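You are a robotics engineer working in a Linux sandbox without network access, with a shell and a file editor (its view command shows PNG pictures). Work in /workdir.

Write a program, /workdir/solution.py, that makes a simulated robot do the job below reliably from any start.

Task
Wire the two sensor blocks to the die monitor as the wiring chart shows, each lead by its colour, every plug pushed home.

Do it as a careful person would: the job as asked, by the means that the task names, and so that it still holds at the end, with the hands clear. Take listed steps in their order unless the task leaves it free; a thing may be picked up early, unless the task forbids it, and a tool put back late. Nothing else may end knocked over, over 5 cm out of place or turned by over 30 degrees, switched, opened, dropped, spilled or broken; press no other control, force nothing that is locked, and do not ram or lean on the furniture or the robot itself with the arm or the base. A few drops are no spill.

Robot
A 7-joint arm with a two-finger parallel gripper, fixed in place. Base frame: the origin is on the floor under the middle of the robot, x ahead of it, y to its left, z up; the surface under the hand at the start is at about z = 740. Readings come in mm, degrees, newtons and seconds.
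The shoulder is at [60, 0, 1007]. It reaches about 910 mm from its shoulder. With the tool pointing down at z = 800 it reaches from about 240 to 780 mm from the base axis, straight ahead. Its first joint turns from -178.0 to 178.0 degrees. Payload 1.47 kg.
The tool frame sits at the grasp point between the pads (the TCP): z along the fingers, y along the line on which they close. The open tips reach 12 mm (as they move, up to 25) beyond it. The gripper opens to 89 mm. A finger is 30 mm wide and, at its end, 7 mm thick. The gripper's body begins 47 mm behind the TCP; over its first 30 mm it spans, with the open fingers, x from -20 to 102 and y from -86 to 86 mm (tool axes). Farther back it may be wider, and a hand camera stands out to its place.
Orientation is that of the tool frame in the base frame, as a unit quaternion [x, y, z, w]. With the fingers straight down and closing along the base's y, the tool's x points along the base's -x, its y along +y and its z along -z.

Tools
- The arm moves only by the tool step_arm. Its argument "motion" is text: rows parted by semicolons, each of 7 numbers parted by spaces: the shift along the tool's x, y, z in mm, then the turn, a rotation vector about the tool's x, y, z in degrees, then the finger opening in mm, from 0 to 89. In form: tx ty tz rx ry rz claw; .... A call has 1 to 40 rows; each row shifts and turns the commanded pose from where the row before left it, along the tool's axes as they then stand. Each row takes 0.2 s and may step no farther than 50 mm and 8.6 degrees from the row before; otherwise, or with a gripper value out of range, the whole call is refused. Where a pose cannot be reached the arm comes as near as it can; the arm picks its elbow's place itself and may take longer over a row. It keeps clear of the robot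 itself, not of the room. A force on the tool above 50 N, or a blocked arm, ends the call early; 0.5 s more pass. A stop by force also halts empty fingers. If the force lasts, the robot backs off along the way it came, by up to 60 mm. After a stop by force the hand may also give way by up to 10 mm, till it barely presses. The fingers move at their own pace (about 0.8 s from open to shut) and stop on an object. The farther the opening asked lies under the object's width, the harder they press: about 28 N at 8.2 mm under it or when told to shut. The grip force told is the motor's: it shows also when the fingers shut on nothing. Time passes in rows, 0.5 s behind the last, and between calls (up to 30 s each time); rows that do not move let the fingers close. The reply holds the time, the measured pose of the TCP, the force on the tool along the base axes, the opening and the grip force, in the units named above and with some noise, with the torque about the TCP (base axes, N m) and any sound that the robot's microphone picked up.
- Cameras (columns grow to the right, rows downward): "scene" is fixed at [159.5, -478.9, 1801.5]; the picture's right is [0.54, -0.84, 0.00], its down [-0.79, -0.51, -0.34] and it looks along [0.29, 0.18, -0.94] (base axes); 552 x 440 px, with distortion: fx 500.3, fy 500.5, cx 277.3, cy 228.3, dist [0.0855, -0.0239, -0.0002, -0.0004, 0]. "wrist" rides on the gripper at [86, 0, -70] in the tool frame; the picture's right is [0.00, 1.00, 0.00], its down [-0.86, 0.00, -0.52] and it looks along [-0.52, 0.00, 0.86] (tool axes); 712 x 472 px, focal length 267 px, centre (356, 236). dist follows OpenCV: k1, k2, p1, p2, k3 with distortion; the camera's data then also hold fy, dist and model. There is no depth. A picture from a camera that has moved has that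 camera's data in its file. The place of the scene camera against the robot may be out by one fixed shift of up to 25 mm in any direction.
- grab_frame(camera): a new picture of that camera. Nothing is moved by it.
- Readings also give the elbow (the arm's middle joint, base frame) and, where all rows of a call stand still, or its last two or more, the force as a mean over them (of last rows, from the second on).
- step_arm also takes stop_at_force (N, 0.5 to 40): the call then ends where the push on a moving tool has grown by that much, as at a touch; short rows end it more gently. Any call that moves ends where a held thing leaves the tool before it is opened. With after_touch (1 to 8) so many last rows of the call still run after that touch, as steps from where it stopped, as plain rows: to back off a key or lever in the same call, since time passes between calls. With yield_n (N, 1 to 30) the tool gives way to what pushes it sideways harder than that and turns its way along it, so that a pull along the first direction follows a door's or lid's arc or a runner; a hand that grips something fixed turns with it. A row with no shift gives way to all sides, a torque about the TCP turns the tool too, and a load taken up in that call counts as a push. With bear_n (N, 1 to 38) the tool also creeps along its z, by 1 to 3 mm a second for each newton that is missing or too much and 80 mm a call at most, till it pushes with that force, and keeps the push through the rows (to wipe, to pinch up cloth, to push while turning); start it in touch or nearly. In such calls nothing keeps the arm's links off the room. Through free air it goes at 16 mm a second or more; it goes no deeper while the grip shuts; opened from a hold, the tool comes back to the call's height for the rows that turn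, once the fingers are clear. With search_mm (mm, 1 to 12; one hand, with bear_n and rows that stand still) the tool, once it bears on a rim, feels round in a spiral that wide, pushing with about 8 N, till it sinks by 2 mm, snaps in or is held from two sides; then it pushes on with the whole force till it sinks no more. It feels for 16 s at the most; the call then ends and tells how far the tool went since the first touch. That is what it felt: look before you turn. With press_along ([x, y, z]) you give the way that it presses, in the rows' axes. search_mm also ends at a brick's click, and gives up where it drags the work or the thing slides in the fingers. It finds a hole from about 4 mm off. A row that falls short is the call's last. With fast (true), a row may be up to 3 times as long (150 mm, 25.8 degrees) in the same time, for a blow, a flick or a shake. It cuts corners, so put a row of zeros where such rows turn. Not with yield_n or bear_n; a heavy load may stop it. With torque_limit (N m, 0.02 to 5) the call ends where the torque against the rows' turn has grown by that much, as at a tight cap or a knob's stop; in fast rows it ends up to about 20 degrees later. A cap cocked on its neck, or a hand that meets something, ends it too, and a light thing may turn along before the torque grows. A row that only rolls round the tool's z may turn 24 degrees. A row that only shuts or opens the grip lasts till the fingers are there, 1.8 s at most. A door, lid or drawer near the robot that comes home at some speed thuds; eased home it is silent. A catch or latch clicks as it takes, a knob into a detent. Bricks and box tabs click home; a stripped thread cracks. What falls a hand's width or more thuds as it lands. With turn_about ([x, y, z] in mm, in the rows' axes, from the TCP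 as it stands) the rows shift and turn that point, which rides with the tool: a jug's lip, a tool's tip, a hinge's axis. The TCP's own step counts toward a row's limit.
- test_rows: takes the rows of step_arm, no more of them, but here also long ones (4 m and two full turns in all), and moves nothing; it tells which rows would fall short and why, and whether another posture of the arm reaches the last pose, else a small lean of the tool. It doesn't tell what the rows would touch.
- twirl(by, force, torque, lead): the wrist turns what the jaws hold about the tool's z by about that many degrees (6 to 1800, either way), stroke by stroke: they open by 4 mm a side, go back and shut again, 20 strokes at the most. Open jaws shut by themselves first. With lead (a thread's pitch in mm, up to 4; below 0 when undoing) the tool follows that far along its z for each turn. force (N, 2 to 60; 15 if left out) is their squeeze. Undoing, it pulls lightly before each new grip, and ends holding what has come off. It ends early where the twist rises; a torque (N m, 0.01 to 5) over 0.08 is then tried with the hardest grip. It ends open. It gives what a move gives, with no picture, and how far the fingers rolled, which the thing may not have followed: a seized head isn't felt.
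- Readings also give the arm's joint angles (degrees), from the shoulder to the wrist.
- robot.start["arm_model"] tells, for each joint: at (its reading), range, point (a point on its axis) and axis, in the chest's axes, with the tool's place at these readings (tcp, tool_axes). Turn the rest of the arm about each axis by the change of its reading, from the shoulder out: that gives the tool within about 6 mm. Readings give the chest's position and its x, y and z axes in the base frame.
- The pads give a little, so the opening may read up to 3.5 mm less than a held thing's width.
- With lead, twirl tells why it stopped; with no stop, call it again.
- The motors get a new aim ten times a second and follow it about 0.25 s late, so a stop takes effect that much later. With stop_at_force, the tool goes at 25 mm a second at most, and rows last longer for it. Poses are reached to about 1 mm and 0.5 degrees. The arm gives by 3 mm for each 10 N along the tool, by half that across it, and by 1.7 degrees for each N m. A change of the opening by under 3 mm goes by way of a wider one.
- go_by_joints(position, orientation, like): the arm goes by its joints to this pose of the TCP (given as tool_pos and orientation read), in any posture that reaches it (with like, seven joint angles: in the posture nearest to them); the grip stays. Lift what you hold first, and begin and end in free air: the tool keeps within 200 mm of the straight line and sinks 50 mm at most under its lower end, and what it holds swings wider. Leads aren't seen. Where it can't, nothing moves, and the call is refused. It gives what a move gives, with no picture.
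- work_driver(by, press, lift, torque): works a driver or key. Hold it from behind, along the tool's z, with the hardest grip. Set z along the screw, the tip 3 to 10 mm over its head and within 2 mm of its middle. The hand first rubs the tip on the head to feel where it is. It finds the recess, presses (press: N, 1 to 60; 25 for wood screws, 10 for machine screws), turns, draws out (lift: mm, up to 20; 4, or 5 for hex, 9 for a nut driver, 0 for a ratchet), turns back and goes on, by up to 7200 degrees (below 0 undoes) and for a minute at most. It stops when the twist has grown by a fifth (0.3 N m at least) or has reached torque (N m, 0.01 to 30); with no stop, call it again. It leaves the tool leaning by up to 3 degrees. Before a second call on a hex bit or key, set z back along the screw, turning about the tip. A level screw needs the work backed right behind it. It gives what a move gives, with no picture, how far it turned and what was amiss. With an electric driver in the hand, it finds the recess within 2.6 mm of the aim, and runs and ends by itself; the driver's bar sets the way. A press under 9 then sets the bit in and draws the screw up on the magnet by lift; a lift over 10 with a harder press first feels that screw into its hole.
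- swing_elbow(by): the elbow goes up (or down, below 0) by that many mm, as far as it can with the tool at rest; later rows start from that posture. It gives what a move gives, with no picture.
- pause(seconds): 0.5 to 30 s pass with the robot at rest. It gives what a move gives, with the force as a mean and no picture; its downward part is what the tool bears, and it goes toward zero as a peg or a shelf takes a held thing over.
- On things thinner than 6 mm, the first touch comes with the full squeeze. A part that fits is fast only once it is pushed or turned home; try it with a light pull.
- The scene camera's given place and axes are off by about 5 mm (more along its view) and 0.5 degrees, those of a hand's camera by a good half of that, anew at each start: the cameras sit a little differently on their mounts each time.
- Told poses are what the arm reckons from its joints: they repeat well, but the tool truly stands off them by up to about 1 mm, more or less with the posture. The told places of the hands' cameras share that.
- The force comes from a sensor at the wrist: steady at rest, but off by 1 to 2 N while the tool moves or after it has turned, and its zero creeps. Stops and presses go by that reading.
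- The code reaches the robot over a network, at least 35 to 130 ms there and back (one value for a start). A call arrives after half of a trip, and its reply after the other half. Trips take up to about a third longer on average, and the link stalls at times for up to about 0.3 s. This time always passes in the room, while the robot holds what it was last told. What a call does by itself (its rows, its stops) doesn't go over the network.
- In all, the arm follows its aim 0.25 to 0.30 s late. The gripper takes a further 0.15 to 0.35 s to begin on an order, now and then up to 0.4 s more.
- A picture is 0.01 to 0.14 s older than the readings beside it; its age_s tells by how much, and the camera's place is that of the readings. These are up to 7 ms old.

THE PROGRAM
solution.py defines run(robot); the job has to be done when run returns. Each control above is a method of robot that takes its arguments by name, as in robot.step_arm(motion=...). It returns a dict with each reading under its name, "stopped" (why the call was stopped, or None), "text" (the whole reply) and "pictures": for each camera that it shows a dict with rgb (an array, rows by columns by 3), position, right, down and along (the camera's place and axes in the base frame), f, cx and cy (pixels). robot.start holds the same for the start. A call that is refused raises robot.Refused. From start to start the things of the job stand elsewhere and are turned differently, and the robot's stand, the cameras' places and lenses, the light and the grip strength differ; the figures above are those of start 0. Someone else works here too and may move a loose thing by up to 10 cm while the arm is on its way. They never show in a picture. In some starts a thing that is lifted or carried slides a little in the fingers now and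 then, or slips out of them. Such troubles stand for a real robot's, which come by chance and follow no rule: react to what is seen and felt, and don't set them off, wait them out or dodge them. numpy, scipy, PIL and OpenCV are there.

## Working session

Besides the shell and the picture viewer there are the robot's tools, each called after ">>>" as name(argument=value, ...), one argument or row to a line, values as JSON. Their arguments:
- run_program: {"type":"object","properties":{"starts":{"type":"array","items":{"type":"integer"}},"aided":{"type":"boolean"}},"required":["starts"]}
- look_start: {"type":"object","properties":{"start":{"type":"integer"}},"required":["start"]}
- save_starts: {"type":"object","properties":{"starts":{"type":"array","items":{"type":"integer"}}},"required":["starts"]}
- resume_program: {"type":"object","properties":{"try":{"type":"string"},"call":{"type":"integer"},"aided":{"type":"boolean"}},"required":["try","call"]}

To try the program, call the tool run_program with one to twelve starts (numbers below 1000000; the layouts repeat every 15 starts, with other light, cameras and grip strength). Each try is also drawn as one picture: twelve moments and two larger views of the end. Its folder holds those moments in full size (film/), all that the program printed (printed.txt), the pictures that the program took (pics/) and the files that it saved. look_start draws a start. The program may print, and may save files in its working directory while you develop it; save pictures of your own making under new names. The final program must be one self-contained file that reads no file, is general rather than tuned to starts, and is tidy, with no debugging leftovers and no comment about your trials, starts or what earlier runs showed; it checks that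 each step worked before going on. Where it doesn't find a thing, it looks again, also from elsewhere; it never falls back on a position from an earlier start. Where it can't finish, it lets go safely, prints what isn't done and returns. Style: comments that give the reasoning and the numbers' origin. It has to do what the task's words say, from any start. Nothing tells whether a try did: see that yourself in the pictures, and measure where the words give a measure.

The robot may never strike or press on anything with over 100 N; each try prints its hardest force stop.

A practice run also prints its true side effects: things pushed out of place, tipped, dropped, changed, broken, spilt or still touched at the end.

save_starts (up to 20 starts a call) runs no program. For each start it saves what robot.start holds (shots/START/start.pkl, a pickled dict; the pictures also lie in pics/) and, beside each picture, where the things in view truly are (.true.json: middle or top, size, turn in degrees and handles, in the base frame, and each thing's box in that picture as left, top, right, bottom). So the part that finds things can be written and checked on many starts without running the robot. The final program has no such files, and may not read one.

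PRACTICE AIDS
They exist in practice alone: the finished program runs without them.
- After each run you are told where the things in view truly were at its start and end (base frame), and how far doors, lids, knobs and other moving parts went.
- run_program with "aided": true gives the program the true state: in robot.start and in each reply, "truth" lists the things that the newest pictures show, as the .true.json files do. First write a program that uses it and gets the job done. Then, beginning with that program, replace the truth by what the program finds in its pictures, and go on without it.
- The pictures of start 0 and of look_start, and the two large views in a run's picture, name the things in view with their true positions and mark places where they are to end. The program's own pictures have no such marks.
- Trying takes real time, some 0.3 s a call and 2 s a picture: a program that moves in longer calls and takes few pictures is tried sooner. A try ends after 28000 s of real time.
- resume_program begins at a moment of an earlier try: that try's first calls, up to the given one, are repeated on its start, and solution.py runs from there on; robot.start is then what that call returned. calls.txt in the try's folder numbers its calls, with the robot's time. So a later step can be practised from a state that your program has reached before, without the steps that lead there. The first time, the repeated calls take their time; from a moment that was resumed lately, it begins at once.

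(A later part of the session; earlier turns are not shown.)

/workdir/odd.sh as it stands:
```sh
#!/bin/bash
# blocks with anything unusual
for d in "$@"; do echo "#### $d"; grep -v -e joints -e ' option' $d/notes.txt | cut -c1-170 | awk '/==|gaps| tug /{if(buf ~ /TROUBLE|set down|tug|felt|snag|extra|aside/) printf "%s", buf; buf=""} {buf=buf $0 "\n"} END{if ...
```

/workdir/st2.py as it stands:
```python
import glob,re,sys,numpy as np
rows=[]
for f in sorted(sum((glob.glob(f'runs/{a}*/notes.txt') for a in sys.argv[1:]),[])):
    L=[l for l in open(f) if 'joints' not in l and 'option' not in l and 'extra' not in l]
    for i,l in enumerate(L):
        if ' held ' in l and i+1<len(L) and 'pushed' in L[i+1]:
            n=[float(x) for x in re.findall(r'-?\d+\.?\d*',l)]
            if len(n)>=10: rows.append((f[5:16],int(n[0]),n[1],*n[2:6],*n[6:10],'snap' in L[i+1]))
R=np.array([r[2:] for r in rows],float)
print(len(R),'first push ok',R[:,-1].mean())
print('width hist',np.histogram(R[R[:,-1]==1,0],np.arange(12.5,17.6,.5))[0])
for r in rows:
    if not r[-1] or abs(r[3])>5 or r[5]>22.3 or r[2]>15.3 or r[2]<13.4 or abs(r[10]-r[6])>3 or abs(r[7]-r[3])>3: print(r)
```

>>> run_program(
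  starts=[36,37,39,51,52,54,58,73,60,59,66,67],
)

```text
start 36: the program ran to its end; ended at 496 s after 245 calls; force stops 0; side effects: none; picture: runs/015_start36/film.png
truly, at the start (base frame, mm): yellow sensor lead middle [186.0, 553.0, 743.0]; yellow plug middle [92.0, 705.0, 747.0], turned 32.0 degrees; yellow plug middle [280.0, 400.0, 747.0], turned -148.0 degrees; red sensor lead middle [312.0, 578.0, 743.0]; red plug middle [184.0, 703.0, 747.0], turned 46.0 degrees; red plug middle [440.0, 453.0, 747.0], turned -134.0 degrees; blue sensor lead middle [266.0, 508.0, 743.0]; blue plug middle [158.0, 651.0, 747.0], turned 37.0 degrees; blue plug middle [373.0, 365.0, 747.0], turned -143.0 degrees; white sensor lead middle [602.0, 108.0, 745.0]; white plug middle [448.0, 200.0, 747.0], turned 58.0 degrees; white plug middle [754.0, 13.0, 747.0], turned -122.0 degrees; orange sensor lead middle [530.0, 150.0, 743.0]; orange plug middle [432.0, 300.0, 747.0], turned 34.0 degrees; orange plug middle [627.0, 0.0, 747.0], turned -147.0 degrees; green sensor lead middle [587.0, 223.0, 743.0]
truly, at the end (base frame, mm): yellow sensor lead middle [295.0, 489.0, 769.0]; yellow plug middle [319.0, 602.0, 780.0], turned -45.0 degrees; yellow plug middle [425.0, 496.0, 780.0], turned -45.0 degrees; red sensor lead middle [331.0, 454.0, 764.0]; red plug middle [375.0, 545.0, 780.0], turned -45.0 degrees; red plug middle [453.0, 467.0, 780.0], turned -45.0 degrees; blue sensor lead middle [344.0, 448.0, 769.0]; blue plug middle [347.0, 573.0, 780.0], turned -45.0 degrees; blue plug middle [481.0, 439.0, 780.0], turned -45.0 degrees; white sensor lead middle [503.0, 281.0, 768.0]; white plug middle [510.0, 411.0, 780.0], turned -45.0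 degrees; white plug middle [616.0, 305.0, 780.0], turned -45.0 degrees; orange sensor lead middle [547.0, 245.0, 770.0]; orange plug middle [538.0, 382.0, 780.0], turned -45.0 degrees; orange plug middle [672.0, 248.0, 780.0], turned -45.0 degrees; green sensor lead middle [546.0, 235.0, 763.0]
All twelve plugs are home, as the chart shows.

start 37: the program ran to its end; ended at 523 s after 250 calls; force stops 0; side effects: none; picture: runs/015_start37/film.png
truly, at the start (base frame, mm): yellow sensor lead middle [238.0, 442.0, 743.0]; yellow plug middle [106.0, 550.0, 747.0], turned 39.0 degrees; yellow plug middle [376.0, 338.0, 747.0], turned -136.0 degrees; red sensor lead middle [272.0, 432.0, 745.0]; red plug middle [176.0, 584.0, 747.0], turned 39.0 degrees; red plug middle [362.0, 275.0, 747.0], turned -146.0 degrees; blue sensor lead middle [344.0, 488.0, 743.0]; blue plug middle [246.0, 637.0, 747.0], turned 33.0 degrees; blue plug middle [443.0, 338.0, 747.0], turned -147.0 degrees; white sensor lead middle [541.0, 106.0, 743.0]; white plug middle [403.0, 219.0, 747.0], turned 51.0 degrees; white plug middle [680.0, -7.0, 747.0], turned -129.0 degrees; orange sensor lead middle [630.0, 113.0, 743.0]; orange plug middle [507.0, 244.0, 747.0], turned 43.0 degrees; orange plug middle [753.0, -17.0, 747.0], turned -137.0 degrees; green sensor lead middle [693.0, 199.0, 743.0]
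truly, at the end (base frame, mm): yellow sensor lead middle [330.0, 454.0, 766.0]; yellow plug middle [354.0, 566.0, 780.0], turned -45.0 degrees; yellow plug middle [460.0, 460.0, 780.0], turned -45.0 degrees; red sensor lead middle [368.0, 411.0, 768.0]; red plug middle [411.0, 510.0, 780.0], turned -45.0 degrees; red plug middle [489.0, 432.0, 780.0], turned -45.0 degrees; blue sensor lead middle [381.0, 414.0, 765.0]; blue plug middle [383.0, 538.0, 780.0], turned -45.0 degrees; blue plug middle [517.0, 404.0, 780.0], turned -45.0 degrees; white sensor lead middle [538.0, 245.0, 770.0]; white plug middle [545.0, 375.0, 780.0], turned -45.0 degrees; white plug middle [651.0, 269.0, 780.0], turned -45.0 degrees; orange sensor lead middle [583.0, 210.0, 769.0]; orange plug middle [573.0, 347.0, 780.0], turned -45.0 degrees; orange plug middle [708.0, 213.0, 780.0], turned -45.0 degrees; green sensor lead middle [582.0, 199.0, 763.0]
All twelve plugs are home, as the chart shows.

start 39: the program ran to its end; ended at 540 s after 265 calls; force stops 0; side effects: none; picture: runs/015_start39/film.png
truly, at the start (base frame, mm): yellow sensor lead middle [279.0, 365.0, 743.0]; yellow plug middle [165.0, 502.0, 747.0], turned 40.0 degrees; yellow plug middle [394.0, 228.0, 747.0], turned -140.0 degrees; red sensor lead middle [347.0, 550.0, 743.0]; red plug middle [217.0, 673.0, 747.0], turned 47.0 degrees; red plug middle [477.0, 427.0, 747.0], turned -133.0 degrees; blue sensor lead middle [350.0, 447.0, 743.0]; blue plug middle [229.0, 578.0, 747.0], turned 43.0 degrees; blue plug middle [472.0, 315.0, 747.0], turned -137.0 degrees; white sensor lead middle [619.0, 43.0, 743.0]; white plug middle [489.0, 166.0, 747.0], turned 46.0 degrees;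 white plug middle [748.0, -80.0, 747.0], turned -134.0 degrees; orange sensor lead middle [684.0, 150.0, 745.0]; orange plug middle [526.0, 237.0, 747.0], turned 57.0 degrees; orange plug middle [846.0, 74.0, 747.0], turned -115.0 degrees; green sensor lead middle [690.0, 142.0, 743.0]
truly, at the end (base frame, mm): yellow sensor lead middle [366.0, 418.0, 768.0]; yellow plug middle [390.0, 531.0, 780.0], turned -45.0 degrees; yellow plug middle [496.0, 425.0, 780.0], turned -45.0 degrees; red sensor lead middle [404.0, 378.0, 762.0]; red plug middle [446.0, 474.0, 780.0], turned -45.0 degrees; red plug middle [524.0, 397.0, 780.0], turned -45.0 degrees; blue sensor lead middle [415.0, 377.0, 770.0]; blue plug middle [418.0, 503.0, 780.0], turned -45.0 degrees; blue plug middle [552.0, 368.0, 780.0], turned -45.0 degrees; white sensor lead middle [574.0, 210.0, 768.0]; white plug middle [581.0, 340.0, 780.0], turned -45.0 degrees; white plug middle [687.0, 234.0, 780.0], turned -45.0 degrees; orange sensor lead middle [619.0, 175.0, 767.0]; orange plug middle [609.0, 312.0, 780.0], turned -45.0 degrees; orange plug middle [743.0, 177.0, 780.0], turned -45.0 degrees; green sensor lead middle [618.0, 163.0, 764.0]
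All twelve plugs are home, as the chart shows.

start 51: the program ran to its end; ended at 510 s after 245 calls; force stops 0; side effects: none; picture: runs/015_start51/film.png
truly, at the start (base frame, mm): yellow sensor lead middle [186.0, 553.0, 743.0]; yellow plug middle [92.0, 705.0, 747.0], turned 32.0 degrees; yellow plug middle [280.0, 400.0, 747.0], turned -148.0 degrees; red sensor lead middle [312.0, 578.0, 743.0]; red plug middle [184.0, 703.0, 747.0], turned 46.0 degrees; red plug middle [440.0, 453.0, 747.0], turned -134.0 degrees; blue sensor lead middle [266.0, 508.0, 743.0]; blue plug middle [158.0, 651.0, 747.0], turned 37.0 degrees; blue plug middle [373.0, 365.0, 747.0], turned -143.0 degrees; white sensor lead middle [602.0, 108.0, 745.0]; white plug middle [448.0, 200.0, 747.0], turned 58.0 degrees; white plug middle [754.0, 13.0, 747.0], turned -122.0 degrees; orange sensor lead middle [530.0, 150.0, 743.0]; orange plug middle [432.0, 300.0, 747.0], turned 34.0 degrees; orange plug middle [627.0, 0.0, 747.0], turned -147.0 degrees; green sensor lead middle [587.0, 223.0, 743.0]
truly, at the end (base frame, mm): yellow sensor lead middle [295.0, 489.0, 769.0]; yellow plug middle [319.0, 602.0, 780.0], turned -45.0 degrees; yellow plug middle [425.0, 496.0, 780.0], turned -45.0 degrees; red sensor lead middle [334.0, 447.0, 762.0]; red plug middle [375.0, 545.0, 780.0], turned -45.0 degrees; red plug middle [453.0, 467.0, 780.0], turned -45.0 degrees; blue sensor lead middle [344.0, 449.0, 769.0]; blue plug middle [347.0, 573.0, 780.0], turned -45.0 degrees; blue plug middle [481.0, 439.0, 780.0], turned -45.0 degrees; white sensor lead middle [503.0, 281.0, 767.0]; white plug middle [510.0, 411.0, 780.0], turned -45.0 degrees; white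 plug middle [616.0, 305.0, 780.0], turned -45.0 degrees; orange sensor lead middle [548.0, 245.0, 769.0]; orange plug middle [538.0, 382.0, 780.0], turned -45.0 degrees; orange plug middle [672.0, 248.0, 780.0], turned -45.0 degrees; green sensor lead middle [547.0, 235.0, 762.0]
All twelve plugs are home, as the chart shows.

start 52: the program ran to its end; ended at 499 s after 246 calls; force stops 0; side effects: none; picture: runs/015_start52/film.png
truly, at the start (base frame, mm): yellow sensor lead middle [238.0, 442.0, 743.0]; yellow plug middle [106.0, 550.0, 747.0], turned 39.0 degrees; yellow plug middle [376.0, 338.0, 747.0], turned -136.0 degrees; red sensor lead middle [272.0, 432.0, 745.0]; red plug middle [176.0, 584.0, 747.0], turned 39.0 degrees; red plug middle [362.0, 275.0, 747.0], turned -146.0 degrees; blue sensor lead middle [344.0, 488.0, 743.0]; blue plug middle [246.0, 637.0, 747.0], turned 33.0 degrees; blue plug middle [443.0, 338.0, 747.0], turned -147.0 degrees; white sensor lead middle [541.0, 106.0, 743.0]; white plug middle [403.0, 219.0, 747.0], turned 51.0 degrees; white plug middle [680.0, -7.0, 747.0], turned -129.0 degrees; orange sensor lead middle [630.0, 113.0, 743.0]; orange plug middle [507.0, 244.0, 747.0], turned 43.0 degrees; orange plug middle [753.0, -17.0, 747.0], turned -137.0 degrees; green sensor lead middle [693.0, 199.0, 743.0]
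truly, at the end (base frame, mm): yellow sensor lead middle [330.0, 454.0, 766.0]; yellow plug middle [354.0, 566.0, 780.0], turned -45.0 degrees; yellow plug middle [460.0, 460.0, 780.0], turned -45.0 degrees; red sensor lead middle [368.0, 411.0, 769.0]; red plug middle [411.0, 510.0, 780.0], turned -45.0 degrees; red plug middle [489.0, 432.0, 780.0], turned -45.0 degrees; blue sensor lead middle [380.0, 414.0, 766.0]; blue plug middle [383.0, 538.0, 780.0], turned -45.0 degrees; blue plug middle [517.0, 404.0, 780.0], turned -45.0 degrees; white sensor lead middle [538.0, 245.0, 770.0]; white plug middle [545.0, 375.0, 780.0], turned -45.0 degrees; white plug middle [651.0, 269.0, 780.0], turned -45.0 degrees; orange sensor lead middle [583.0, 210.0, 769.0]; orange plug middle [573.0, 347.0, 780.0], turned -45.0 degrees; orange plug middle [708.0, 213.0, 780.0], turned -45.0 degrees; green sensor lead middle [582.0, 199.0, 763.0]
All twelve plugs are home, as the chart shows.

start 54: the program ran to its end; ended at 562 s after 264 calls; force stops 0; side effects: none; picture: runs/015_start54/film.png
truly, at the start (base frame, mm): yellow sensor lead middle [279.0, 365.0, 743.0]; yellow plug middle [165.0, 502.0, 747.0], turned 40.0 degrees; yellow plug middle [394.0, 228.0, 747.0], turned -140.0 degrees; red sensor lead middle [347.0, 550.0, 743.0]; red plug middle [217.0, 673.0, 747.0], turned 47.0 degrees; red plug middle [477.0, 427.0, 747.0], turned -133.0 degrees; blue sensor lead middle [350.0, 447.0, 743.0]; blue plug middle [229.0, 578.0, 747.0], turned 43.0 degrees; blue plug middle [472.0, 315.0, 747.0], turned -137.0 degrees; white sensor lead middle [619.0, 43.0, 743.0]; white plug middle [489.0, 166.0, 747.0], turned 46.0 degrees;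 white plug middle [748.0, -80.0, 747.0], turned -134.0 degrees; orange sensor lead middle [684.0, 150.0, 745.0]; orange plug middle [526.0, 237.0, 747.0], turned 57.0 degrees; orange plug middle [846.0, 74.0, 747.0], turned -115.0 degrees; green sensor lead middle [690.0, 142.0, 743.0]
truly, at the end (base frame, mm): yellow sensor lead middle [366.0, 418.0, 768.0]; yellow plug middle [390.0, 531.0, 780.0], turned -45.0 degrees; yellow plug middle [496.0, 425.0, 780.0], turned -45.0 degrees; red sensor lead middle [404.0, 377.0, 762.0]; red plug middle [446.0, 474.0, 780.0], turned -46.0 degrees; red plug middle [524.0, 397.0, 780.0], turned -44.0 degrees; blue sensor lead middle [415.0, 377.0, 769.0]; blue plug middle [418.0, 503.0, 780.0], turned -45.0 degrees; blue plug middle [552.0, 368.0, 780.0], turned -45.0 degrees; white sensor lead middle [574.0, 210.0, 768.0]; white plug middle [581.0, 340.0, 780.0], turned -45.0 degrees; white plug middle [687.0, 234.0, 780.0], turned -45.0 degrees; orange sensor lead middle [619.0, 175.0, 767.0]; orange plug middle [609.0, 312.0, 780.0], turned -45.0 degrees; orange plug middle [743.0, 177.0, 780.0], turned -45.0 degrees; green sensor lead middle [618.0, 163.0, 765.0]
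All twelve plugs are home, as the chart shows.

start 58: the program ran to its end; ended at 730 s after 347 calls; force stops 0; side effects: none; picture: runs/015_start58/film.png
truly, at the start (base frame, mm): yellow sensor lead middle [464.0, 445.0, 743.0]; yellow plug middle [329.0, 563.0, 747.0], turned 54.0 degrees; yellow plug middle [577.0, 307.0, 747.0], turned -146.0 degrees; red sensor lead middle [288.0, 468.0, 743.0]; red plug middle [157.0, 589.0, 747.0], turned 47.0 degrees; red plug middle [420.0, 346.0, 747.0], turned -133.0 degrees; blue sensor lead middle [338.0, 512.0, 743.0]; blue plug middle [231.0, 654.0, 747.0], turned 37.0 degrees; blue plug middle [447.0, 371.0, 747.0], turned -142.0 degrees; white sensor lead middle [555.0, 96.0, 743.0]; white plug middle [423.0, 216.0, 747.0], turned 46.0 degrees; white plug middle [678.0, -35.0, 747.0], turned -134.0 degrees; orange sensor lead middle [469.0, 147.0, 748.0]; orange plug middle [345.0, 277.0, 747.0], turned 45.0 degrees; orange plug middle [597.0, 23.0, 747.0], turned -135.0 degrees; green sensor lead middle [604.0, 240.0, 743.0]
truly, at the end (base frame, mm): yellow sensor lead middle [352.0, 436.0, 770.0]; yellow plug middle [354.0, 566.0, 780.0], turned 135.0 degrees; yellow plug middle [461.0, 460.0, 780.0], turned 136.0 degrees; red sensor lead middle [367.0, 415.0, 770.0]; red plug middle [411.0, 510.0, 780.0], turned -45.0 degrees; red plug middle [488.0, 432.0, 780.0], turned -45.0 degrees; blue sensor lead middle [382.0, 412.0, 763.0]; blue plug middle [382.0, 538.0, 779.0], turned -45.0 degrees; blue plug middle [517.0, 404.0, 780.0], turned -45.0 degrees; white sensor lead middle [539.0, 244.0, 773.0]; white plug middle [545.0, 375.0, 780.0], turned -45.0 degrees;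 white plug middle [651.0, 269.0, 780.0], turned -45.0 degrees; orange sensor lead middle [582.0, 211.0, 773.0]; orange plug middle [574.0, 347.0, 780.0], turned -45.0 degrees; orange plug middle [708.0, 213.0, 780.0], turned -45.0 degrees; green sensor lead middle [579.0, 201.0, 764.0]
All twelve plugs are home, as the chart shows.

start 73: the program ran to its end; ended at 939 s after 444 calls; force stops 0; side effects: none; picture: runs/015_start73/film.png
truly, at the start (base frame, mm): yellow sensor lead middle [464.0, 445.0, 743.0]; yellow plug middle [329.0, 563.0, 747.0], turned 54.0 degrees; yellow plug middle [577.0, 307.0, 747.0], turned -146.0 degrees; red sensor lead middle [288.0, 468.0, 743.0]; red plug middle [157.0, 589.0, 747.0], turned 47.0 degrees; red plug middle [420.0, 346.0, 747.0], turned -133.0 degrees; blue sensor lead middle [338.0, 512.0, 743.0]; blue plug middle [231.0, 654.0, 747.0], turned 37.0 degrees; blue plug middle [447.0, 371.0, 747.0], turned -142.0 degrees; white sensor lead middle [555.0, 96.0, 743.0]; white plug middle [423.0, 216.0, 747.0], turned 46.0 degrees; white plug middle [678.0, -35.0, 747.0], turned -134.0 degrees; orange sensor lead middle [469.0, 147.0, 748.0]; orange plug middle [345.0, 277.0, 747.0], turned 45.0 degrees; orange plug middle [597.0, 23.0, 747.0], turned -135.0 degrees; green sensor lead middle [604.0, 240.0, 743.0]
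truly, at the end (base frame, mm): yellow sensor lead middle [356.0, 434.0, 775.0]; yellow plug middle [354.0, 566.0, 780.0], turned 135.0 degrees; yellow plug middle [460.0, 460.0, 780.0], turned 134.0 degrees; red sensor lead middle [378.0, 403.0, 766.0]; red plug middle [411.0, 510.0, 780.0], turned -45.0 degrees; red plug middle [488.0, 432.0, 780.0], turned -45.0 degrees; blue sensor lead middle [379.0, 410.0, 776.0]; blue plug middle [383.0, 538.0, 780.0], turned -45.0 degrees; blue plug middle [517.0, 404.0, 780.0], turned -44.0 degrees; white sensor lead middle [544.0, 245.0, 769.0]; white plug middle [545.0, 375.0, 780.0], turned -45.0 degrees; orange sensor lead middle [582.0, 211.0, 773.0]; orange plug middle [573.0, 347.0, 780.0], turned -45.0 degrees; orange plug middle [708.0, 213.0, 780.0], turned -45.0 degrees; green sensor lead middle [579.0, 201.0, 766.0]; green plug middle [602.0, 319.0, 780.0], turned -45.0 degrees
Socket 2: no grip: the fingers stood 2 mm short and 4 mm apart.
Socket 3: no grip: the fingers stood 5 mm short and 0 mm apart.
Socket 3: no grip: the fingers stood 15 mm short and 24 mm apart.
Socket 2: no grip: the fingers stood 9 mm short and 24 mm apart.
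Socket 2: no grip: the fingers stood 11 mm short and 0 mm apart.
Socket 3: the plug slipped out of the fingers.
All twelve plugs are home, as the chart shows.

start 60: the program ran to its end; ended at 624 s after 294 calls; force stops 0; side effects: none; picture: runs/015_start60/film.png
truly, at the start (base frame, mm): yellow sensor lead middle [372.0, -24.0, 743.0]; yellow plug middle [388.0, -202.0, 747.0], turned -175.0 degrees; red sensor lead middle [440.0, 10.0, 743.0]; red plug middle [448.0, 189.0, 747.0], turned -3.0 degrees; red plug middle [431.0, -168.0, 747.0], turned 177.0 degrees; blue sensor lead middle [523.0, 6.0, 743.0]; blue plug middle [508.0, 185.0, 747.0], turned 5.0 degrees; blue plug middle [538.0, -172.0, 747.0], turned -175.0 degrees; white sensor lead middle [467.0, -551.0, 744.0]; white plug middle [405.0, -383.0, 748.0], turned 19.0 degrees; white plug middle [529.0, -719.0, 747.0], turned -160.0 degrees; orange sensor lead middle [436.0, -423.0, 743.0]; orange plug middle [427.0, -244.0, 747.0], turned 3.0 degrees; orange plug middle [445.0, -602.0, 747.0], turned -177.0 degrees; green sensor lead middle [485.0, -497.0, 745.0]; green plug middle [515.0, -321.0, 747.0], turned -12.0 degrees
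truly, at the end (base frame, mm): yellow sensor lead middle [454.0, -63.0, 768.0]; yellow plug middle [551.0, 0.0, 780.0], turned -90.0 degrees; yellow plug middle [551.0, -150.0, 780.0], turned -90.0 degrees; red sensor lead middle [451.0, -120.0, 766.0]; red plug middle [551.0, -80.0, 780.0], turned -90.0 degrees; red plug middle [551.0, -190.0, 780.0], turned -91.0 degrees; blue sensor lead middle [462.0, -126.0, 765.0]; blue plug middle [551.0, -40.0, 780.0], turned -90.0 degrees; blue plug middle [551.0, -230.0, 780.0], turned -90.0 degrees; white sensor lead middle [455.0, -358.0, 765.0]; white plug middle [551.0, -270.0, 780.0], turned -90.0 degrees; white plug middle [551.0, -420.0, 780.0], turned -90.0 degrees; orange sensor lead middle [460.0, -414.0, 771.0]; orange plug middle [551.0, -310.0, 780.0], turned -90.0 degrees; orange plug middle [551.0, -500.0, 780.0], turned -90.0 degrees; green sensor lead middle [451.0, -419.0, 766.0]
Socket F: no grip: the fingers stood 1 mm short and 4 mm apart.
All twelve plugs are home, as the chart shows.

start 59: the program ran to its end; ended at 596 s after 283 calls; force stops 0; side effects: none; picture: runs/015_start59/film.png
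truly, at the start (base frame, mm): yellow sensor lead middle [267.0, 419.0, 743.0]; yellow plug middle [150.0, 554.0, 747.0], turned 41.0 degrees; yellow plug middle [384.0, 284.0, 747.0], turned -139.0 degrees; red sensor lead middle [331.0, 436.0, 743.0]; red plug middle [204.0, 562.0, 747.0], turned 45.0 degrees; red plug middle [458.0, 310.0, 747.0], turned -135.0 degrees; blue sensor lead middle [396.0, 515.0, 743.0]; blue plug middle [291.0, 660.0, 747.0], turned 36.0 degrees; blue plug middle [501.0, 370.0, 747.0], turned -144.0 degrees; white sensor lead middle [587.0, 78.0, 743.0]; white plug middle [450.0, 193.0, 747.0], turned 50.0 degrees; white plug middle [723.0, -38.0, 747.0], turned -130.0 degrees; orange sensor lead middle [654.0, 87.0, 743.0]; orange plug middle [512.0, 196.0, 747.0], turned 52.0 degrees; orange plug middle [795.0, -23.0, 747.0], turned -128.0 degrees; green sensor lead middle [754.0, 155.0, 743.0]
truly, at the end (base frame, mm): yellow sensor lead middle [366.0, 419.0, 767.0]; yellow plug middle [390.0, 531.0, 780.0], turned -45.0 degrees; yellow plug middle [496.0, 425.0, 780.0], turned -45.0 degrees; red sensor lead middle [404.0, 375.0, 765.0]; red plug middle [446.0, 474.0, 780.0], turned -45.0 degrees; red plug middle [524.0, 397.0, 780.0], turned -45.0 degrees; blue sensor lead middle [416.0, 379.0, 765.0]; blue plug middle [418.0, 503.0, 780.0], turned -45.0 degrees; blue plug middle [552.0, 368.0, 780.0], turned -45.0 degrees; white sensor lead middle [573.0, 210.0, 771.0]; white plug middle [580.0, 340.0, 780.0], turned -45.0 degrees; orange sensor lead middle [618.0, 175.0, 769.0]; orange plug middle [609.0, 312.0, 780.0], turned -45.0 degrees
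All twelve plugs are home, as the chart shows.

start 66: the program ran to its end; ended at 513 s after 245 calls; force stops 0; side effects: none; picture: runs/015_start66/film.png
truly, at the start (base frame, mm): yellow sensor lead middle [186.0, 553.0, 743.0]; yellow plug middle [92.0, 705.0, 747.0], turned 32.0 degrees; yellow plug middle [280.0, 400.0, 747.0], turned -148.0 degrees; red sensor lead middle [312.0, 578.0, 743.0]; red plug middle [184.0, 703.0, 747.0], turned 46.0 degrees; red plug middle [440.0, 453.0, 747.0], turned -134.0 degrees; blue sensor lead middle [266.0, 508.0, 743.0]; blue plug middle [158.0, 651.0, 747.0], turned 37.0 degrees; blue plug middle [373.0, 365.0, 747.0], turned -143.0 degrees; white sensor lead middle [602.0, 108.0, 745.0]; white plug middle [448.0, 200.0, 747.0], turned 58.0 degrees; white plug middle [754.0, 13.0, 747.0], turned -122.0 degrees; orange sensor lead middle [530.0, 150.0, 743.0]; orange plug middle [432.0, 300.0, 747.0], turned 34.0 degrees; orange plug middle [627.0, 0.0, 747.0], turned -147.0 degrees; green sensor lead middle [587.0, 223.0, 743.0]
truly, at the end (base frame, mm): yellow sensor lead middle [295.0, 489.0, 769.0]; yellow plug middle [319.0, 602.0, 780.0], turned -45.0 degrees; yellow plug middle [425.0, 496.0, 780.0], turned -45.0 degrees; red sensor lead middle [332.0, 454.0, 763.0]; red plug middle [375.0, 545.0, 780.0], turned -45.0 degrees; red plug middle [453.0, 467.0, 780.0], turned -45.0 degrees; blue sensor lead middle [345.0, 449.0, 768.0]; blue plug middle [347.0, 573.0, 780.0], turned -45.0 degrees; blue plug middle [481.0, 439.0, 780.0], turned -45.0 degrees; white sensor lead middle [503.0, 281.0, 768.0]; white plug middle [510.0, 411.0, 780.0], turned -45.0 degrees; white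 plug middle [616.0, 305.0, 780.0], turned -45.0 degrees; orange sensor lead middle [547.0, 245.0, 770.0]; orange plug middle [538.0, 382.0, 780.0], turned -45.0 degrees; orange plug middle [673.0, 248.0, 780.0], turned -45.0 degrees; green sensor lead middle [546.0, 234.0, 763.0]
All twelve plugs are home, as the chart shows.

start 67: the program ran to its end; ended at 506 s after 246 calls; force stops 0; side effects: none; picture: runs/015_start67/film.png
truly, at the start (base frame, mm): yellow sensor lead middle [238.0, 442.0, 743.0]; yellow plug middle [106.0, 550.0, 747.0], turned 39.0 degrees; yellow plug middle [376.0, 338.0, 747.0], turned -136.0 degrees; red sensor lead middle [272.0, 432.0, 745.0]; red plug middle [176.0, 584.0, 747.0], turned 39.0 degrees; red plug middle [362.0, 275.0, 747.0], turned -146.0 degrees; blue sensor lead middle [344.0, 488.0, 743.0]; blue plug middle [246.0, 637.0, 747.0], turned 33.0 degrees; blue plug middle [443.0, 338.0, 747.0], turned -147.0 degrees; white sensor lead middle [541.0, 106.0, 743.0]; white plug middle [403.0, 219.0, 747.0], turned 51.0 degrees; white plug middle [680.0, -7.0, 747.0], turned -129.0 degrees; orange sensor lead middle [630.0, 113.0, 743.0]; orange plug middle [507.0, 244.0, 747.0], turned 43.0 degrees; orange plug middle [753.0, -17.0, 747.0], turned -137.0 degrees; green sensor lead middle [693.0, 199.0, 743.0]
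truly, at the end (base frame, mm): yellow sensor lead middle [330.0, 454.0, 766.0]; yellow plug middle [354.0, 566.0, 780.0], turned -45.0 degrees; yellow plug middle [460.0, 460.0, 780.0], turned -45.0 degrees; red sensor lead middle [368.0, 411.0, 768.0]; red plug middle [411.0, 510.0, 780.0], turned -45.0 degrees; red plug middle [489.0, 432.0, 780.0], turned -45.0 degrees; blue sensor lead middle [381.0, 414.0, 765.0]; blue plug middle [382.0, 538.0, 780.0], turned -45.0 degrees; blue plug middle [517.0, 404.0, 780.0], turned -45.0 degrees; white sensor lead middle [538.0, 245.0, 771.0]; white plug middle [545.0, 375.0, 780.0], turned -45.0 degrees; white plug middle [651.0, 269.0, 780.0], turned -45.0 degrees; orange sensor lead middle [582.0, 210.0, 770.0]; orange plug middle [573.0, 347.0, 780.0], turned -45.0 degrees; orange plug middle [708.0, 213.0, 780.0], turned -45.0 degrees; green sensor lead middle [581.0, 199.0, 764.0]
All twelve plugs are home, as the chart shows.
```

```bash
cd /workdir && python st2.py 015 | tail -8; ./odd.sh runs/015_start58 runs/015_start73 runs/015_start60 | cut -c1-150
```

```text
144 first push ok 1.0
width hist [ 0  0 12 53 71  8  0  0  0  0]
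('015_start39', 84, 14.5, 10.1, 0.0, 20.9, -0.22, 11.3, 0.7, 20.8, -1.81, True)
('015_start58', 83, 14.8, -0.64, 0.0, 19.9, 0.24, -1.1, -1.2, 22.3, -7.88, True)
('015_start59', 29, 14.0, 0.02, 0.0, 22.9, 0.05, 1.22, 0.23, 23.8, -1.22, True)
('015_start60', 48, 14.3, 0.24, 0.0, 22.7, -0.01, 0.68, -0.1, 22.7, -0.17, True)
('015_start60', 102, 14.0, 9.9, 0.0, 21.4, 0.16, 11.3, 0.31, 21.4, -0.08, True)
('015_start73', 212, 13.9, 5.04, 0.0, 19.8, -0.02, 6.24, -0.54, 20.5, -0.56, True)
#### runs/015_start58
 18 == plug 1 yellow
 21 close (yellow [-38.2 -80.3 7.50] -100.8 0.94) (5.34 [-42.5 -79.5 28.0 -100.8 0.00 12.0] 20)
 25 width 14.0 short 3.56 28.1
 25 hold [0.51 0.00 23.9 -0.13]
 31 set down [-158.2 -10.3 7.50] [0.30 0.26 0.61 -0.12 0.26 0.01] 14.0
 91 == aside 2 red
 94 close (red [-123.9 57.1 7.50] -87.7 0.83) (3.20 [-123.7 53.1 27.0 -87.7 0.00 0.00] 24)
 98 width 14.8 short 2.03 28.0
 98 hold [-3.84 0.00 21.7 0.17]
103 set down [-183.9 57.1 7.50] [0.56 0.11 0.60 -0.31 -0.00 -0.43] 14.8
181 tug B [-77.3 290.7 7.50] [-126.0 140.0 2.40] [-172.8 75.1 2.40] (2.02 [-126.0 140.0 25.0 -72.0 0.00 0.00] 24)
187 width 3.60 short 4.40 28.1
188 tugged [-152.3 101.0 41.4] stopped in row 15: the force on the tool changed by as much as was asked; the commanded pose now lies on the row's line
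198 tug B [-116.5 270.0 7.50] [-146.0 208.0 2.40] [-169.4 131.5 2.40] (4.29 [-146.0 208.0 25.0 60.0 0.00 0.00] 24)
204 width 5.70 short 2.15 27.8
205 tugged [-169.8 131.4 38.5] None 5.20
211 == plug A yellow
214 close (yellow [-104.2 231.5 7.50] 43.6 0.95) (3.36 [-96.4 240.8 27.6 43.6 0.00 -4.00] 24)
218 width 14.8 short 0.45 27.8
218 hold [-11.8 0.00 19.8 -0.11]
223 set down [-164.2 231.5 7.50] [-0.13 0.64 0.31 -0.01 0.00 -0.16] 14.8
283 == plug D white
286 close (white [-206.0 -276.4 7.50] -103.6 0.97) (9.86 [-201.8 -258.9 27.0 -103.6 0.00 0.00] 24)
290 width 14.0 short 0.46 28.3
290 hold [18.2 0.00 19.4 0.10]
295 set down [-166.0 -256.4 7.50] [0.29 -0.23 -0.20 0.11 0.16 0.01] 14.0
#### runs/015_start73
 18 == plug 1 yellow
 21 close (yellow [-38.2 -79.9 7.50] -101.1 0.96) (5.47 [-42.5 -79.1 28.0 -101.1 0.00 12.0] 20)
 25 width 13.5 short 3.87 28.0
 25 hold [0.25 0.00 24.7 0.07]
 31 set down [-148.2 -9.95 7.50] [-0.09 0.15 0.41 0.09 -0.07 0.00] 13.5
 91 == aside 2 red
 94 close (red [-125.0 58.9 7.50] -87.6 0.73) (5.36 [-125.0 58.9 27.0 -87.6 0.00 0.00] 24)
 98 width 3.60 short 1.63 28.0
 98 TROUBLE 2 no grip: the fingers stood 2 mm short and 4 mm apart
122 tug 3 [-78.1 56.0 7.50] [-56.0 162.0 2.40] [-118.5 212.0 2.40] (1.17 [-56.4 160.2 27.2 78.0 10.0 0.00] 24)
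128 width 0.00 short 5.16 20.8
128 TROUBLE 3 no grip: the fingers stood 5 mm short and 0 mm apart
137 tug 3 [-77.9 55.8 7.50] [-64.0 136.0 2.40] [-121.9 191.2 2.40] (2.10 [-63.3 138.0 27.2 72.0 10.0 0.00] 24)
143 width 3.60 short 0.29 27.7
144 tugged [-122.2 191.3 38.2] None 3.60
150 == plug 3 blue
153 close (blue [-103.5 101.1 7.50] -73.9 0.84) (5.84 [-104.9 100.7 27.6 -73.9 0.00 4.00] 24)
155 width 24 short 15.0 0.20
155 TROUBLE 3 no grip: the fingers stood 15 mm short and 24 mm apart
164 tug 2 [-102.3 60.6 7.50] [-142.0 248.0 2.40] [-200.0 244.9 2.40] (0.00 [-142.0 248.0 25.0 -66.0 0.00 0.00] 24)
170 width 4.00 short 0.38 28.1
171 tugged [-199.5 245.4 36.7] None 4.00
177 == plug 2 red
180 close (red [-114.5 66.3 7.50] -57.2 0.94) (3.46 [-108.0 56.2 27.0 -57.2 0.00 0.00] 24)
183 width 24 short 8.61 0.10
183 TROUBLE 2 no grip: the fingers stood 9 mm short and 24 mm apart
192 tug 2 [-114.9 67.3 7.50] [-138.0 108.0 2.40] [-200.0 158.3 2.40] (2.28 [-136.4 104.3 25.0 -66.0 0.00 0.00] 24)
197 width 0.00 short 10.8 22.3
197 TROUBLE 2 no grip: the fingers stood 11 mm short and 0 mm apart
226 tug 3 [-92.2 108.6 7.50] [-108.0 158.0 2.40] [-184.9 180.2 2.40] (0.35 [-108.0 158.0 25.0 -78.0 0.00 0.00] 24)
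232 width 4.00 short 0.99 28.0
233 tugged [-185.8 180.7 37.7] None 3.60
241 == plug 3 blue
244 close (blue [-167.8 118.7 7.50] -82.2 0.70) (5.68 [-167.3 114.7 27.0 -82.2 0.00 0.00] 24)
248 width 15.5 short 2.49 27.9
248 hold [-3.43 0.00 25.5 -0.11]
250 TROUBLE 3 the plug slipped out of the fingers
274 == plug C red
277 close (red [-186.9 310.0 7.50] 93.5 0.96) (5.32 [-188.1 330.0 27.0 93.5 0.00 0.00] 24)
281 width 14.9 short 0.56 27.6
281 hold [-20.1 0.00 19.5 -0.09]
286 set down [-206.9 260.0 7.50] [-0.67 -0.24 0.07 0.05 -0.32 -0.12] 14.9
346 tug D [-206.9 -275.2 7.50] [-190.0 -198.0 2.40] [-170.3 -120.5 2.40] (0.03 [-190.0 -198.0 25.0 -96.0 0.00 0.00] 24)
352 width 3.60 short 0.59 28.1
353 tugged [-170.6 -120.5 38.0] None 3.60
403 tug 3 [-156.3 110.3 7.50] [-178.0 194.0 2.40] [-200.0 170.5 2.40] (0.42 [-178.0 194.0 25.0 96.0 0.00 0.00] 24)
409 width 3.30 short 0.41 28.2
410 tugged [-200.5 170.8 37.3] None 3.30
#### runs/015_start60
 74 == aside 3 blue
 77 close (blue [-28.4 88.4 7.50] -85.9 0.88) (6.00 [-36.6 87.8 30.0 -85.9 0.00 20.0] 24)
 81 width 14.0 short 0.48 27.9
 81 hold [-0.28 0.00 23.6 0.49]
 87 set down [-128.4 18.4 7.50] [0.95 -0.40 0.88 -0.11 -0.32 0.16] 14.0
218 == plug F orange
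221 close (orange [-148.3 -307.3 7.50] -73.1 0.96) (4.06 [-149.7 -302.5 27.0 -73.1 0.00 0.00] 24)
225 width 3.80 short 0.71 25.6
225 TROUBLE F no grip: the fingers stood 1 mm short and 4 mm apart
230 == plug E green
233 close (green [-124.9 -341.4 7.50] -62.1 0.97) (5.00 [-116.1 -357.9 29.2 -62.1 10.0 0.00] 24)
237 width 14.7 short 0.61 27.7
237 hold [-22.4 0.00 17.8 9.68]
242 set down [-114.9 -301.4 7.50] [0.40 -1.03 0.50 -0.16 0.00 -0.05] 14.7
```

View /workdir/runs/015_start73/film.png

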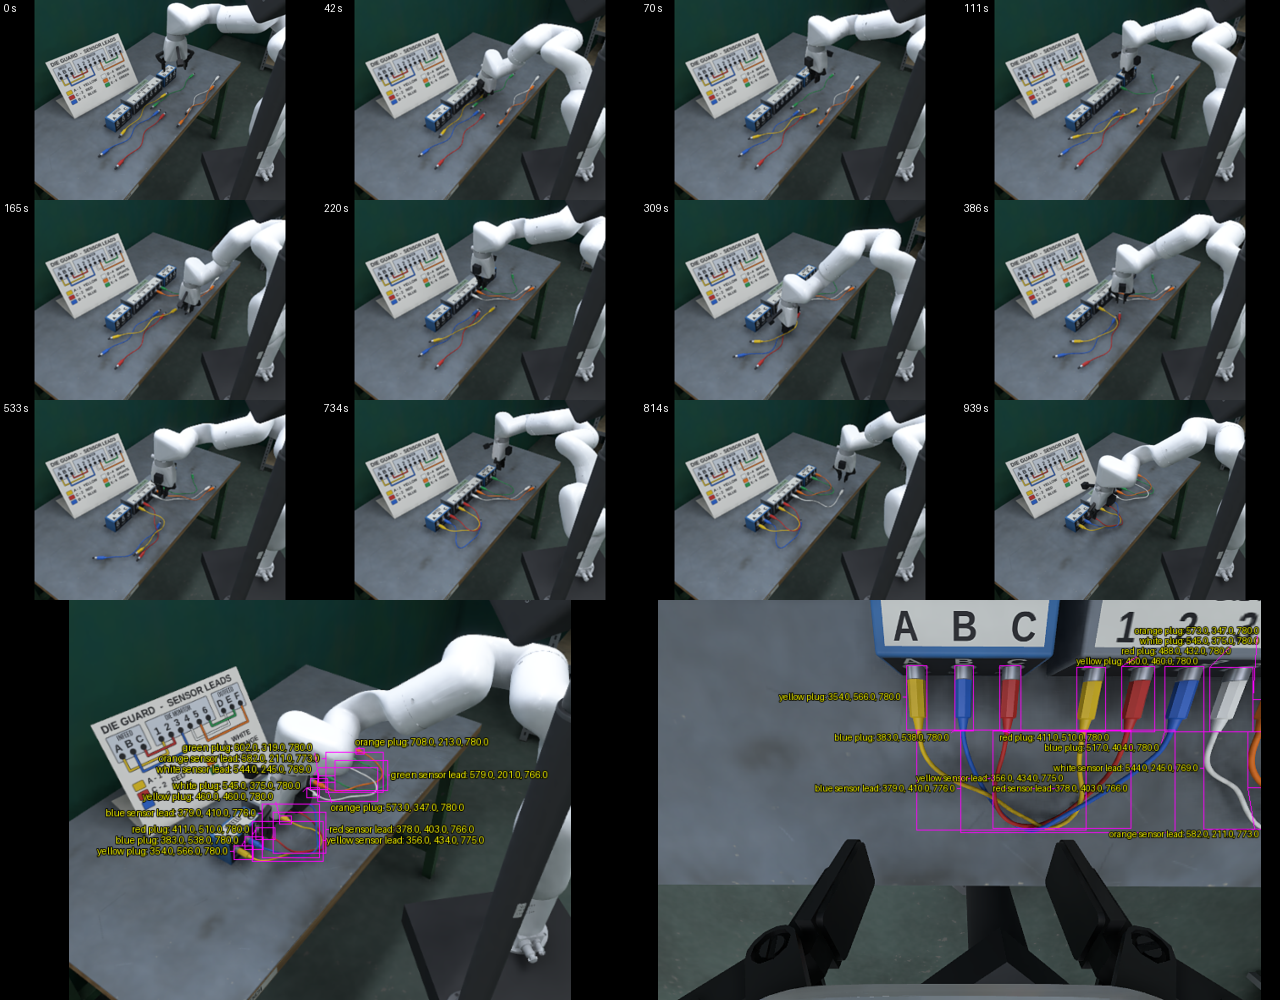

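```bash
cd /workdir && cat mv.py; grep -v joints runs/015_start73/notes.txt | sed -n 1,40p | cut -c1-170; ls runs/015_start73/pics | head -40 | tr '\n' ' '
```

```text
# python mv.py RUN:CALL ... -> v/s.png
import sys
from dv import *
ims=[]
for a in sys.argv[1:]:
    n,c=a.split(':'); r=Run(n if '_' in n else n)
    ims.append(label(r.pic(int(c))['rgb'][:360],a))
util.sheet(ims,'v/s.png',cols=2)
 16 frame [540.8 400.5 740.5] 45.0 [-0.49 1.01 2.82 -0.13 0.16 -0.13] (12 9 4 7 4 7)
 18 option 1 [-38.4 -78.9] -101.0 0.90 0.50 2.00 4.01 (5.31 [0.00 12.0])
 18 option 2 [-123.9 59.5] -88.3 0.92 1.14 1.03 10.6 (0.00 [0.00 0.00])
 18 option 3 [-85.1 57.8] -97.3 0.91 1.96 1.43 17.6 (0.00 [0.00 0.00])
 18 option 4 [-212.5 -56.6] 91.1 0.60 0.86 0.00 17.6 (4.58 [0.00 0.00])
 18 option 5 [-225.1 40.8] 89.4 0.95 1.00 0.00 12.3 (0.00 [0.00 0.00])
 18 option 6 [-45.6 9.26] 84.9 0.89 1.00 2.00 6.78 (0.64 [0.00 -8.00])
 18 == plug 1 yellow
 21 close (yellow [-38.2 -79.9 7.50] -101.1 0.96) (5.47 [-42.5 -79.1 28.0 -101.1 0.00 12.0] 20)
 25 width 13.5 short 3.87 28.0
 25 hold [0.25 0.00 24.7 0.07]
 31 set down [-148.2 -9.95 7.50] [-0.09 0.15 0.41 0.09 -0.07 0.00] 13.5
 36 option 1 [-151.8 -9.53] -101.7 0.92 0.48 0.16 7.52 (0.00 [0.00 0.00])
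 36 option 2 [-124.6 59.5] -87.8 0.65 1.16 1.01 16.9 (5.98 [0.00 0.00])
 36 option 3 [-84.9 57.8] -97.4 0.91 1.95 1.43 17.5 (0.00 [0.00 0.00])
 36 option 4 [-208.7 -56.2] 94.0 0.62 1.00 0.00 18.7 (5.54 [0.00 0.00])
 36 option 5 [-225.0 41.0] 89.4 0.93 0.00 0.00 2.25 (0.00 [0.00 0.00])
 36 option 6 [-45.4 9.79] 85.1 0.87 0.00 2.00 -3.23 (0.64 [0.00 -8.00])
 36 == plug 6 green
 39 close (green [-45.5 10.2 7.50] 85.6 0.94) (0.64 [-48.4 10.4 28.1 85.6 0.00 -8.00] 24)
 43 width 14.9 short 0.70 27.4
 43 hold [0.37 0.00 20.2 -0.01]
 47 held 14.9 [0.37 0.00 20.2 -0.01] [-0.25 -0.69 20.6 -0.71] [-0.62 -0.69 -0.08]
 50 pushed [18.0 -0.13 0.20 -0.47 -0.60 -0.25] [-0.78 0.07 -0.50] snap 14.9
 55 option 1 [-151.8 -9.68] -101.7 0.92 0.48 0.16 7.50 (0.00 [0.00 0.00])
 55 option 2 [-124.8 59.4] -87.7 0.67 1.00 1.00 14.5 (6.00 [0.00 0.00])
 55 option 3 [-85.1 58.0] -97.1 0.91 0.95 1.43 7.51 (0.00 [0.00 0.00])
 55 option 4 [-209.1 -56.6] 92.4 0.62 0.16 0.00 10.5 (5.51 [0.00 0.00])
 55 option 5 [-224.9 40.7] 90.0 0.92 0.00 0.00 2.25 (0.00 [0.00 0.00])
 55 == plug 5 orange
 58 close (orange [-225.4 41.3 7.50] 90.3 0.96) (0.00 [-225.4 41.3 27.0 90.3 0.00 0.00] 24)
 62 width 14.9 short 0.68 28.3
 62 hold [-0.49 0.00 19.3 -0.11]
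 65 held 14.9 [-0.49 0.00 19.3 -0.11] [-1.49 -1.05 19.8 -0.43] [-1.00 -1.05 0.34]
 68 pushed [18.2 0.37 0.20 -0.00 -0.45 -0.19] [-0.71 -0.71 -0.70] snap 14.9
 73 option 1 [-151.7 -9.52] -101.6 0.93 0.48 0.16 7.53 (0.00 [0.00 0.00])
 73 option 2 [-124.5 59.0] -87.7 0.67 1.00 1.00 14.7 (5.87 [0.00 0.00])
 73 option 3 [-84.8 58.1] -97.4 0.92 0.95 1.44 7.52 (0.00 [0.00 0.00])
 73 option 4 [-212.1 -57.0] 90.9 0.84 0.16 0.00 3.71 (0.00 [0.00 0.00])
 73 == plug 4 white
000_scene.json 000_scene.png 000_wrist.json 000_wrist.png 003_wrist.json 003_wrist.png 005_wrist.json 005_wrist.png 009_wrist.json 009_wrist.png 011_wrist.json 011_wrist.png 016_wrist.json 016_wrist.png 018_wrist.json 018_wrist.png 022_wrist.json 022_wrist.png 026_wrist.json 026_wrist.png 046_wrist.json 046_wrist.png 050_wrist.json 050_wrist.png 061_wrist.json 061_wrist.png 071_wrist.json 071_wrist.png 075_wrist.json 075_wrist.png 084_wrist.json 084_wrist.png 094_wrist.json 094_wrist.png 097_wrist.json 097_wrist.png 106_wrist.json 106_wrist.png 115_wrist.json 115_wrist.png 
```

```bash
cd /workdir && python mv.py 015_start73:18 015_start73:21 015_start73:36 015_start73:91 015_start73:94 015_start73:122 && grep -v joints runs/015_start73/notes.txt | sed -n 44,75p | cut -c1-150
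```

```text
 83 held 14.9 [0.01 0.00 19.1 0.11] [-1.58 -0.91 19.6 0.13] [-1.59 -0.91 0.50]
 86 pushed [17.4 -0.70 -0.50 -0.26 -0.45 -0.19] [-0.99 -0.28 -1.00] snap 14.9
 91 option 1 [-151.8 -9.57] -101.7 0.92 0.48 0.00 7.84 (0.00 [0.00 0.00])
 91 option 2 [-124.8 59.5] -87.9 0.67 1.00 1.00 14.7 (5.91 [0.00 0.00])
 91 option 3 [-84.8 57.9] -97.6 0.92 0.95 1.43 7.51 (0.00 [0.00 0.00])
 91 == aside 2 red
 94 close (red [-125.0 58.9 7.50] -87.6 0.73) (5.36 [-125.0 58.9 27.0 -87.6 0.00 0.00] 24)
 98 width 3.60 short 1.63 28.0
 98 TROUBLE 2 no grip: the fingers stood 2 mm short and 4 mm apart
104 option 1 [-138.6 -11.4] -96.3 0.93 0.83 0.00 11.2 (0.00 [0.00 0.00])
104 option 2 [-98.6 60.2] -78.7 0.91 1.00 1.47 15.5 None
104 option 3 [-78.1 55.7] -93.3 0.92 1.00 1.36 14.1 None
104 == plug 1 yellow
107 close (yellow [-138.7 -12.4 7.50] -96.0 0.97) (0.00 [-138.7 -12.4 27.0 -96.0 0.00 0.00] 24)
111 width 14.9 short 0.74 28.1
111 hold [-0.70 0.00 19.2 0.15]
114 held 14.9 [-0.70 0.00 19.2 0.15] [0.22 -0.68 19.5 0.50] [0.92 -0.68 0.59]
117 pushed [17.7 -0.84 0.40 -0.26 -0.30 -0.12] [-3.53 -1.56 0.80] snap 14.9
122 option 2 [-98.7 60.0] -78.7 0.91 1.00 1.00 16.5 None
122 option 3 [-78.1 56.0] -93.5 0.92 1.00 1.00 14.8 None
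122 tug 3 [-78.1 56.0 7.50] [-56.0 162.0 2.40] [-118.5 212.0 2.40] (1.17 [-56.4 160.2 27.2 78.0 10.0 0.00] 24)
128 width 0.00 short 5.16 20.8
128 TROUBLE 3 no grip: the fingers stood 5 mm short and 0 mm apart
133 option 2 [-98.5 59.9] -78.4 0.91 1.00 1.00 16.5 None
133 option 3 [-77.9 55.8] -93.4 0.91 1.00 1.00 16.3 None
137 gaps ()
137 tug 3 [-77.9 55.8 7.50] [-64.0 136.0 2.40] [-121.9 191.2 2.40] (2.10 [-63.3 138.0 27.2 72.0 10.0 0.00] 24)
143 width 3.60 short 0.29 27.7
144 tugged [-122.2 191.3 38.2] None 3.60
150 option 2 [-102.3 60.6] -72.9 0.92 1.00 1.00 16.5 None
150 option 3 [-103.5 103.0] -74.4 0.76 1.00 1.00 15.1 (6.18 [0.00 4.00])
150 == plug 3 blue
```

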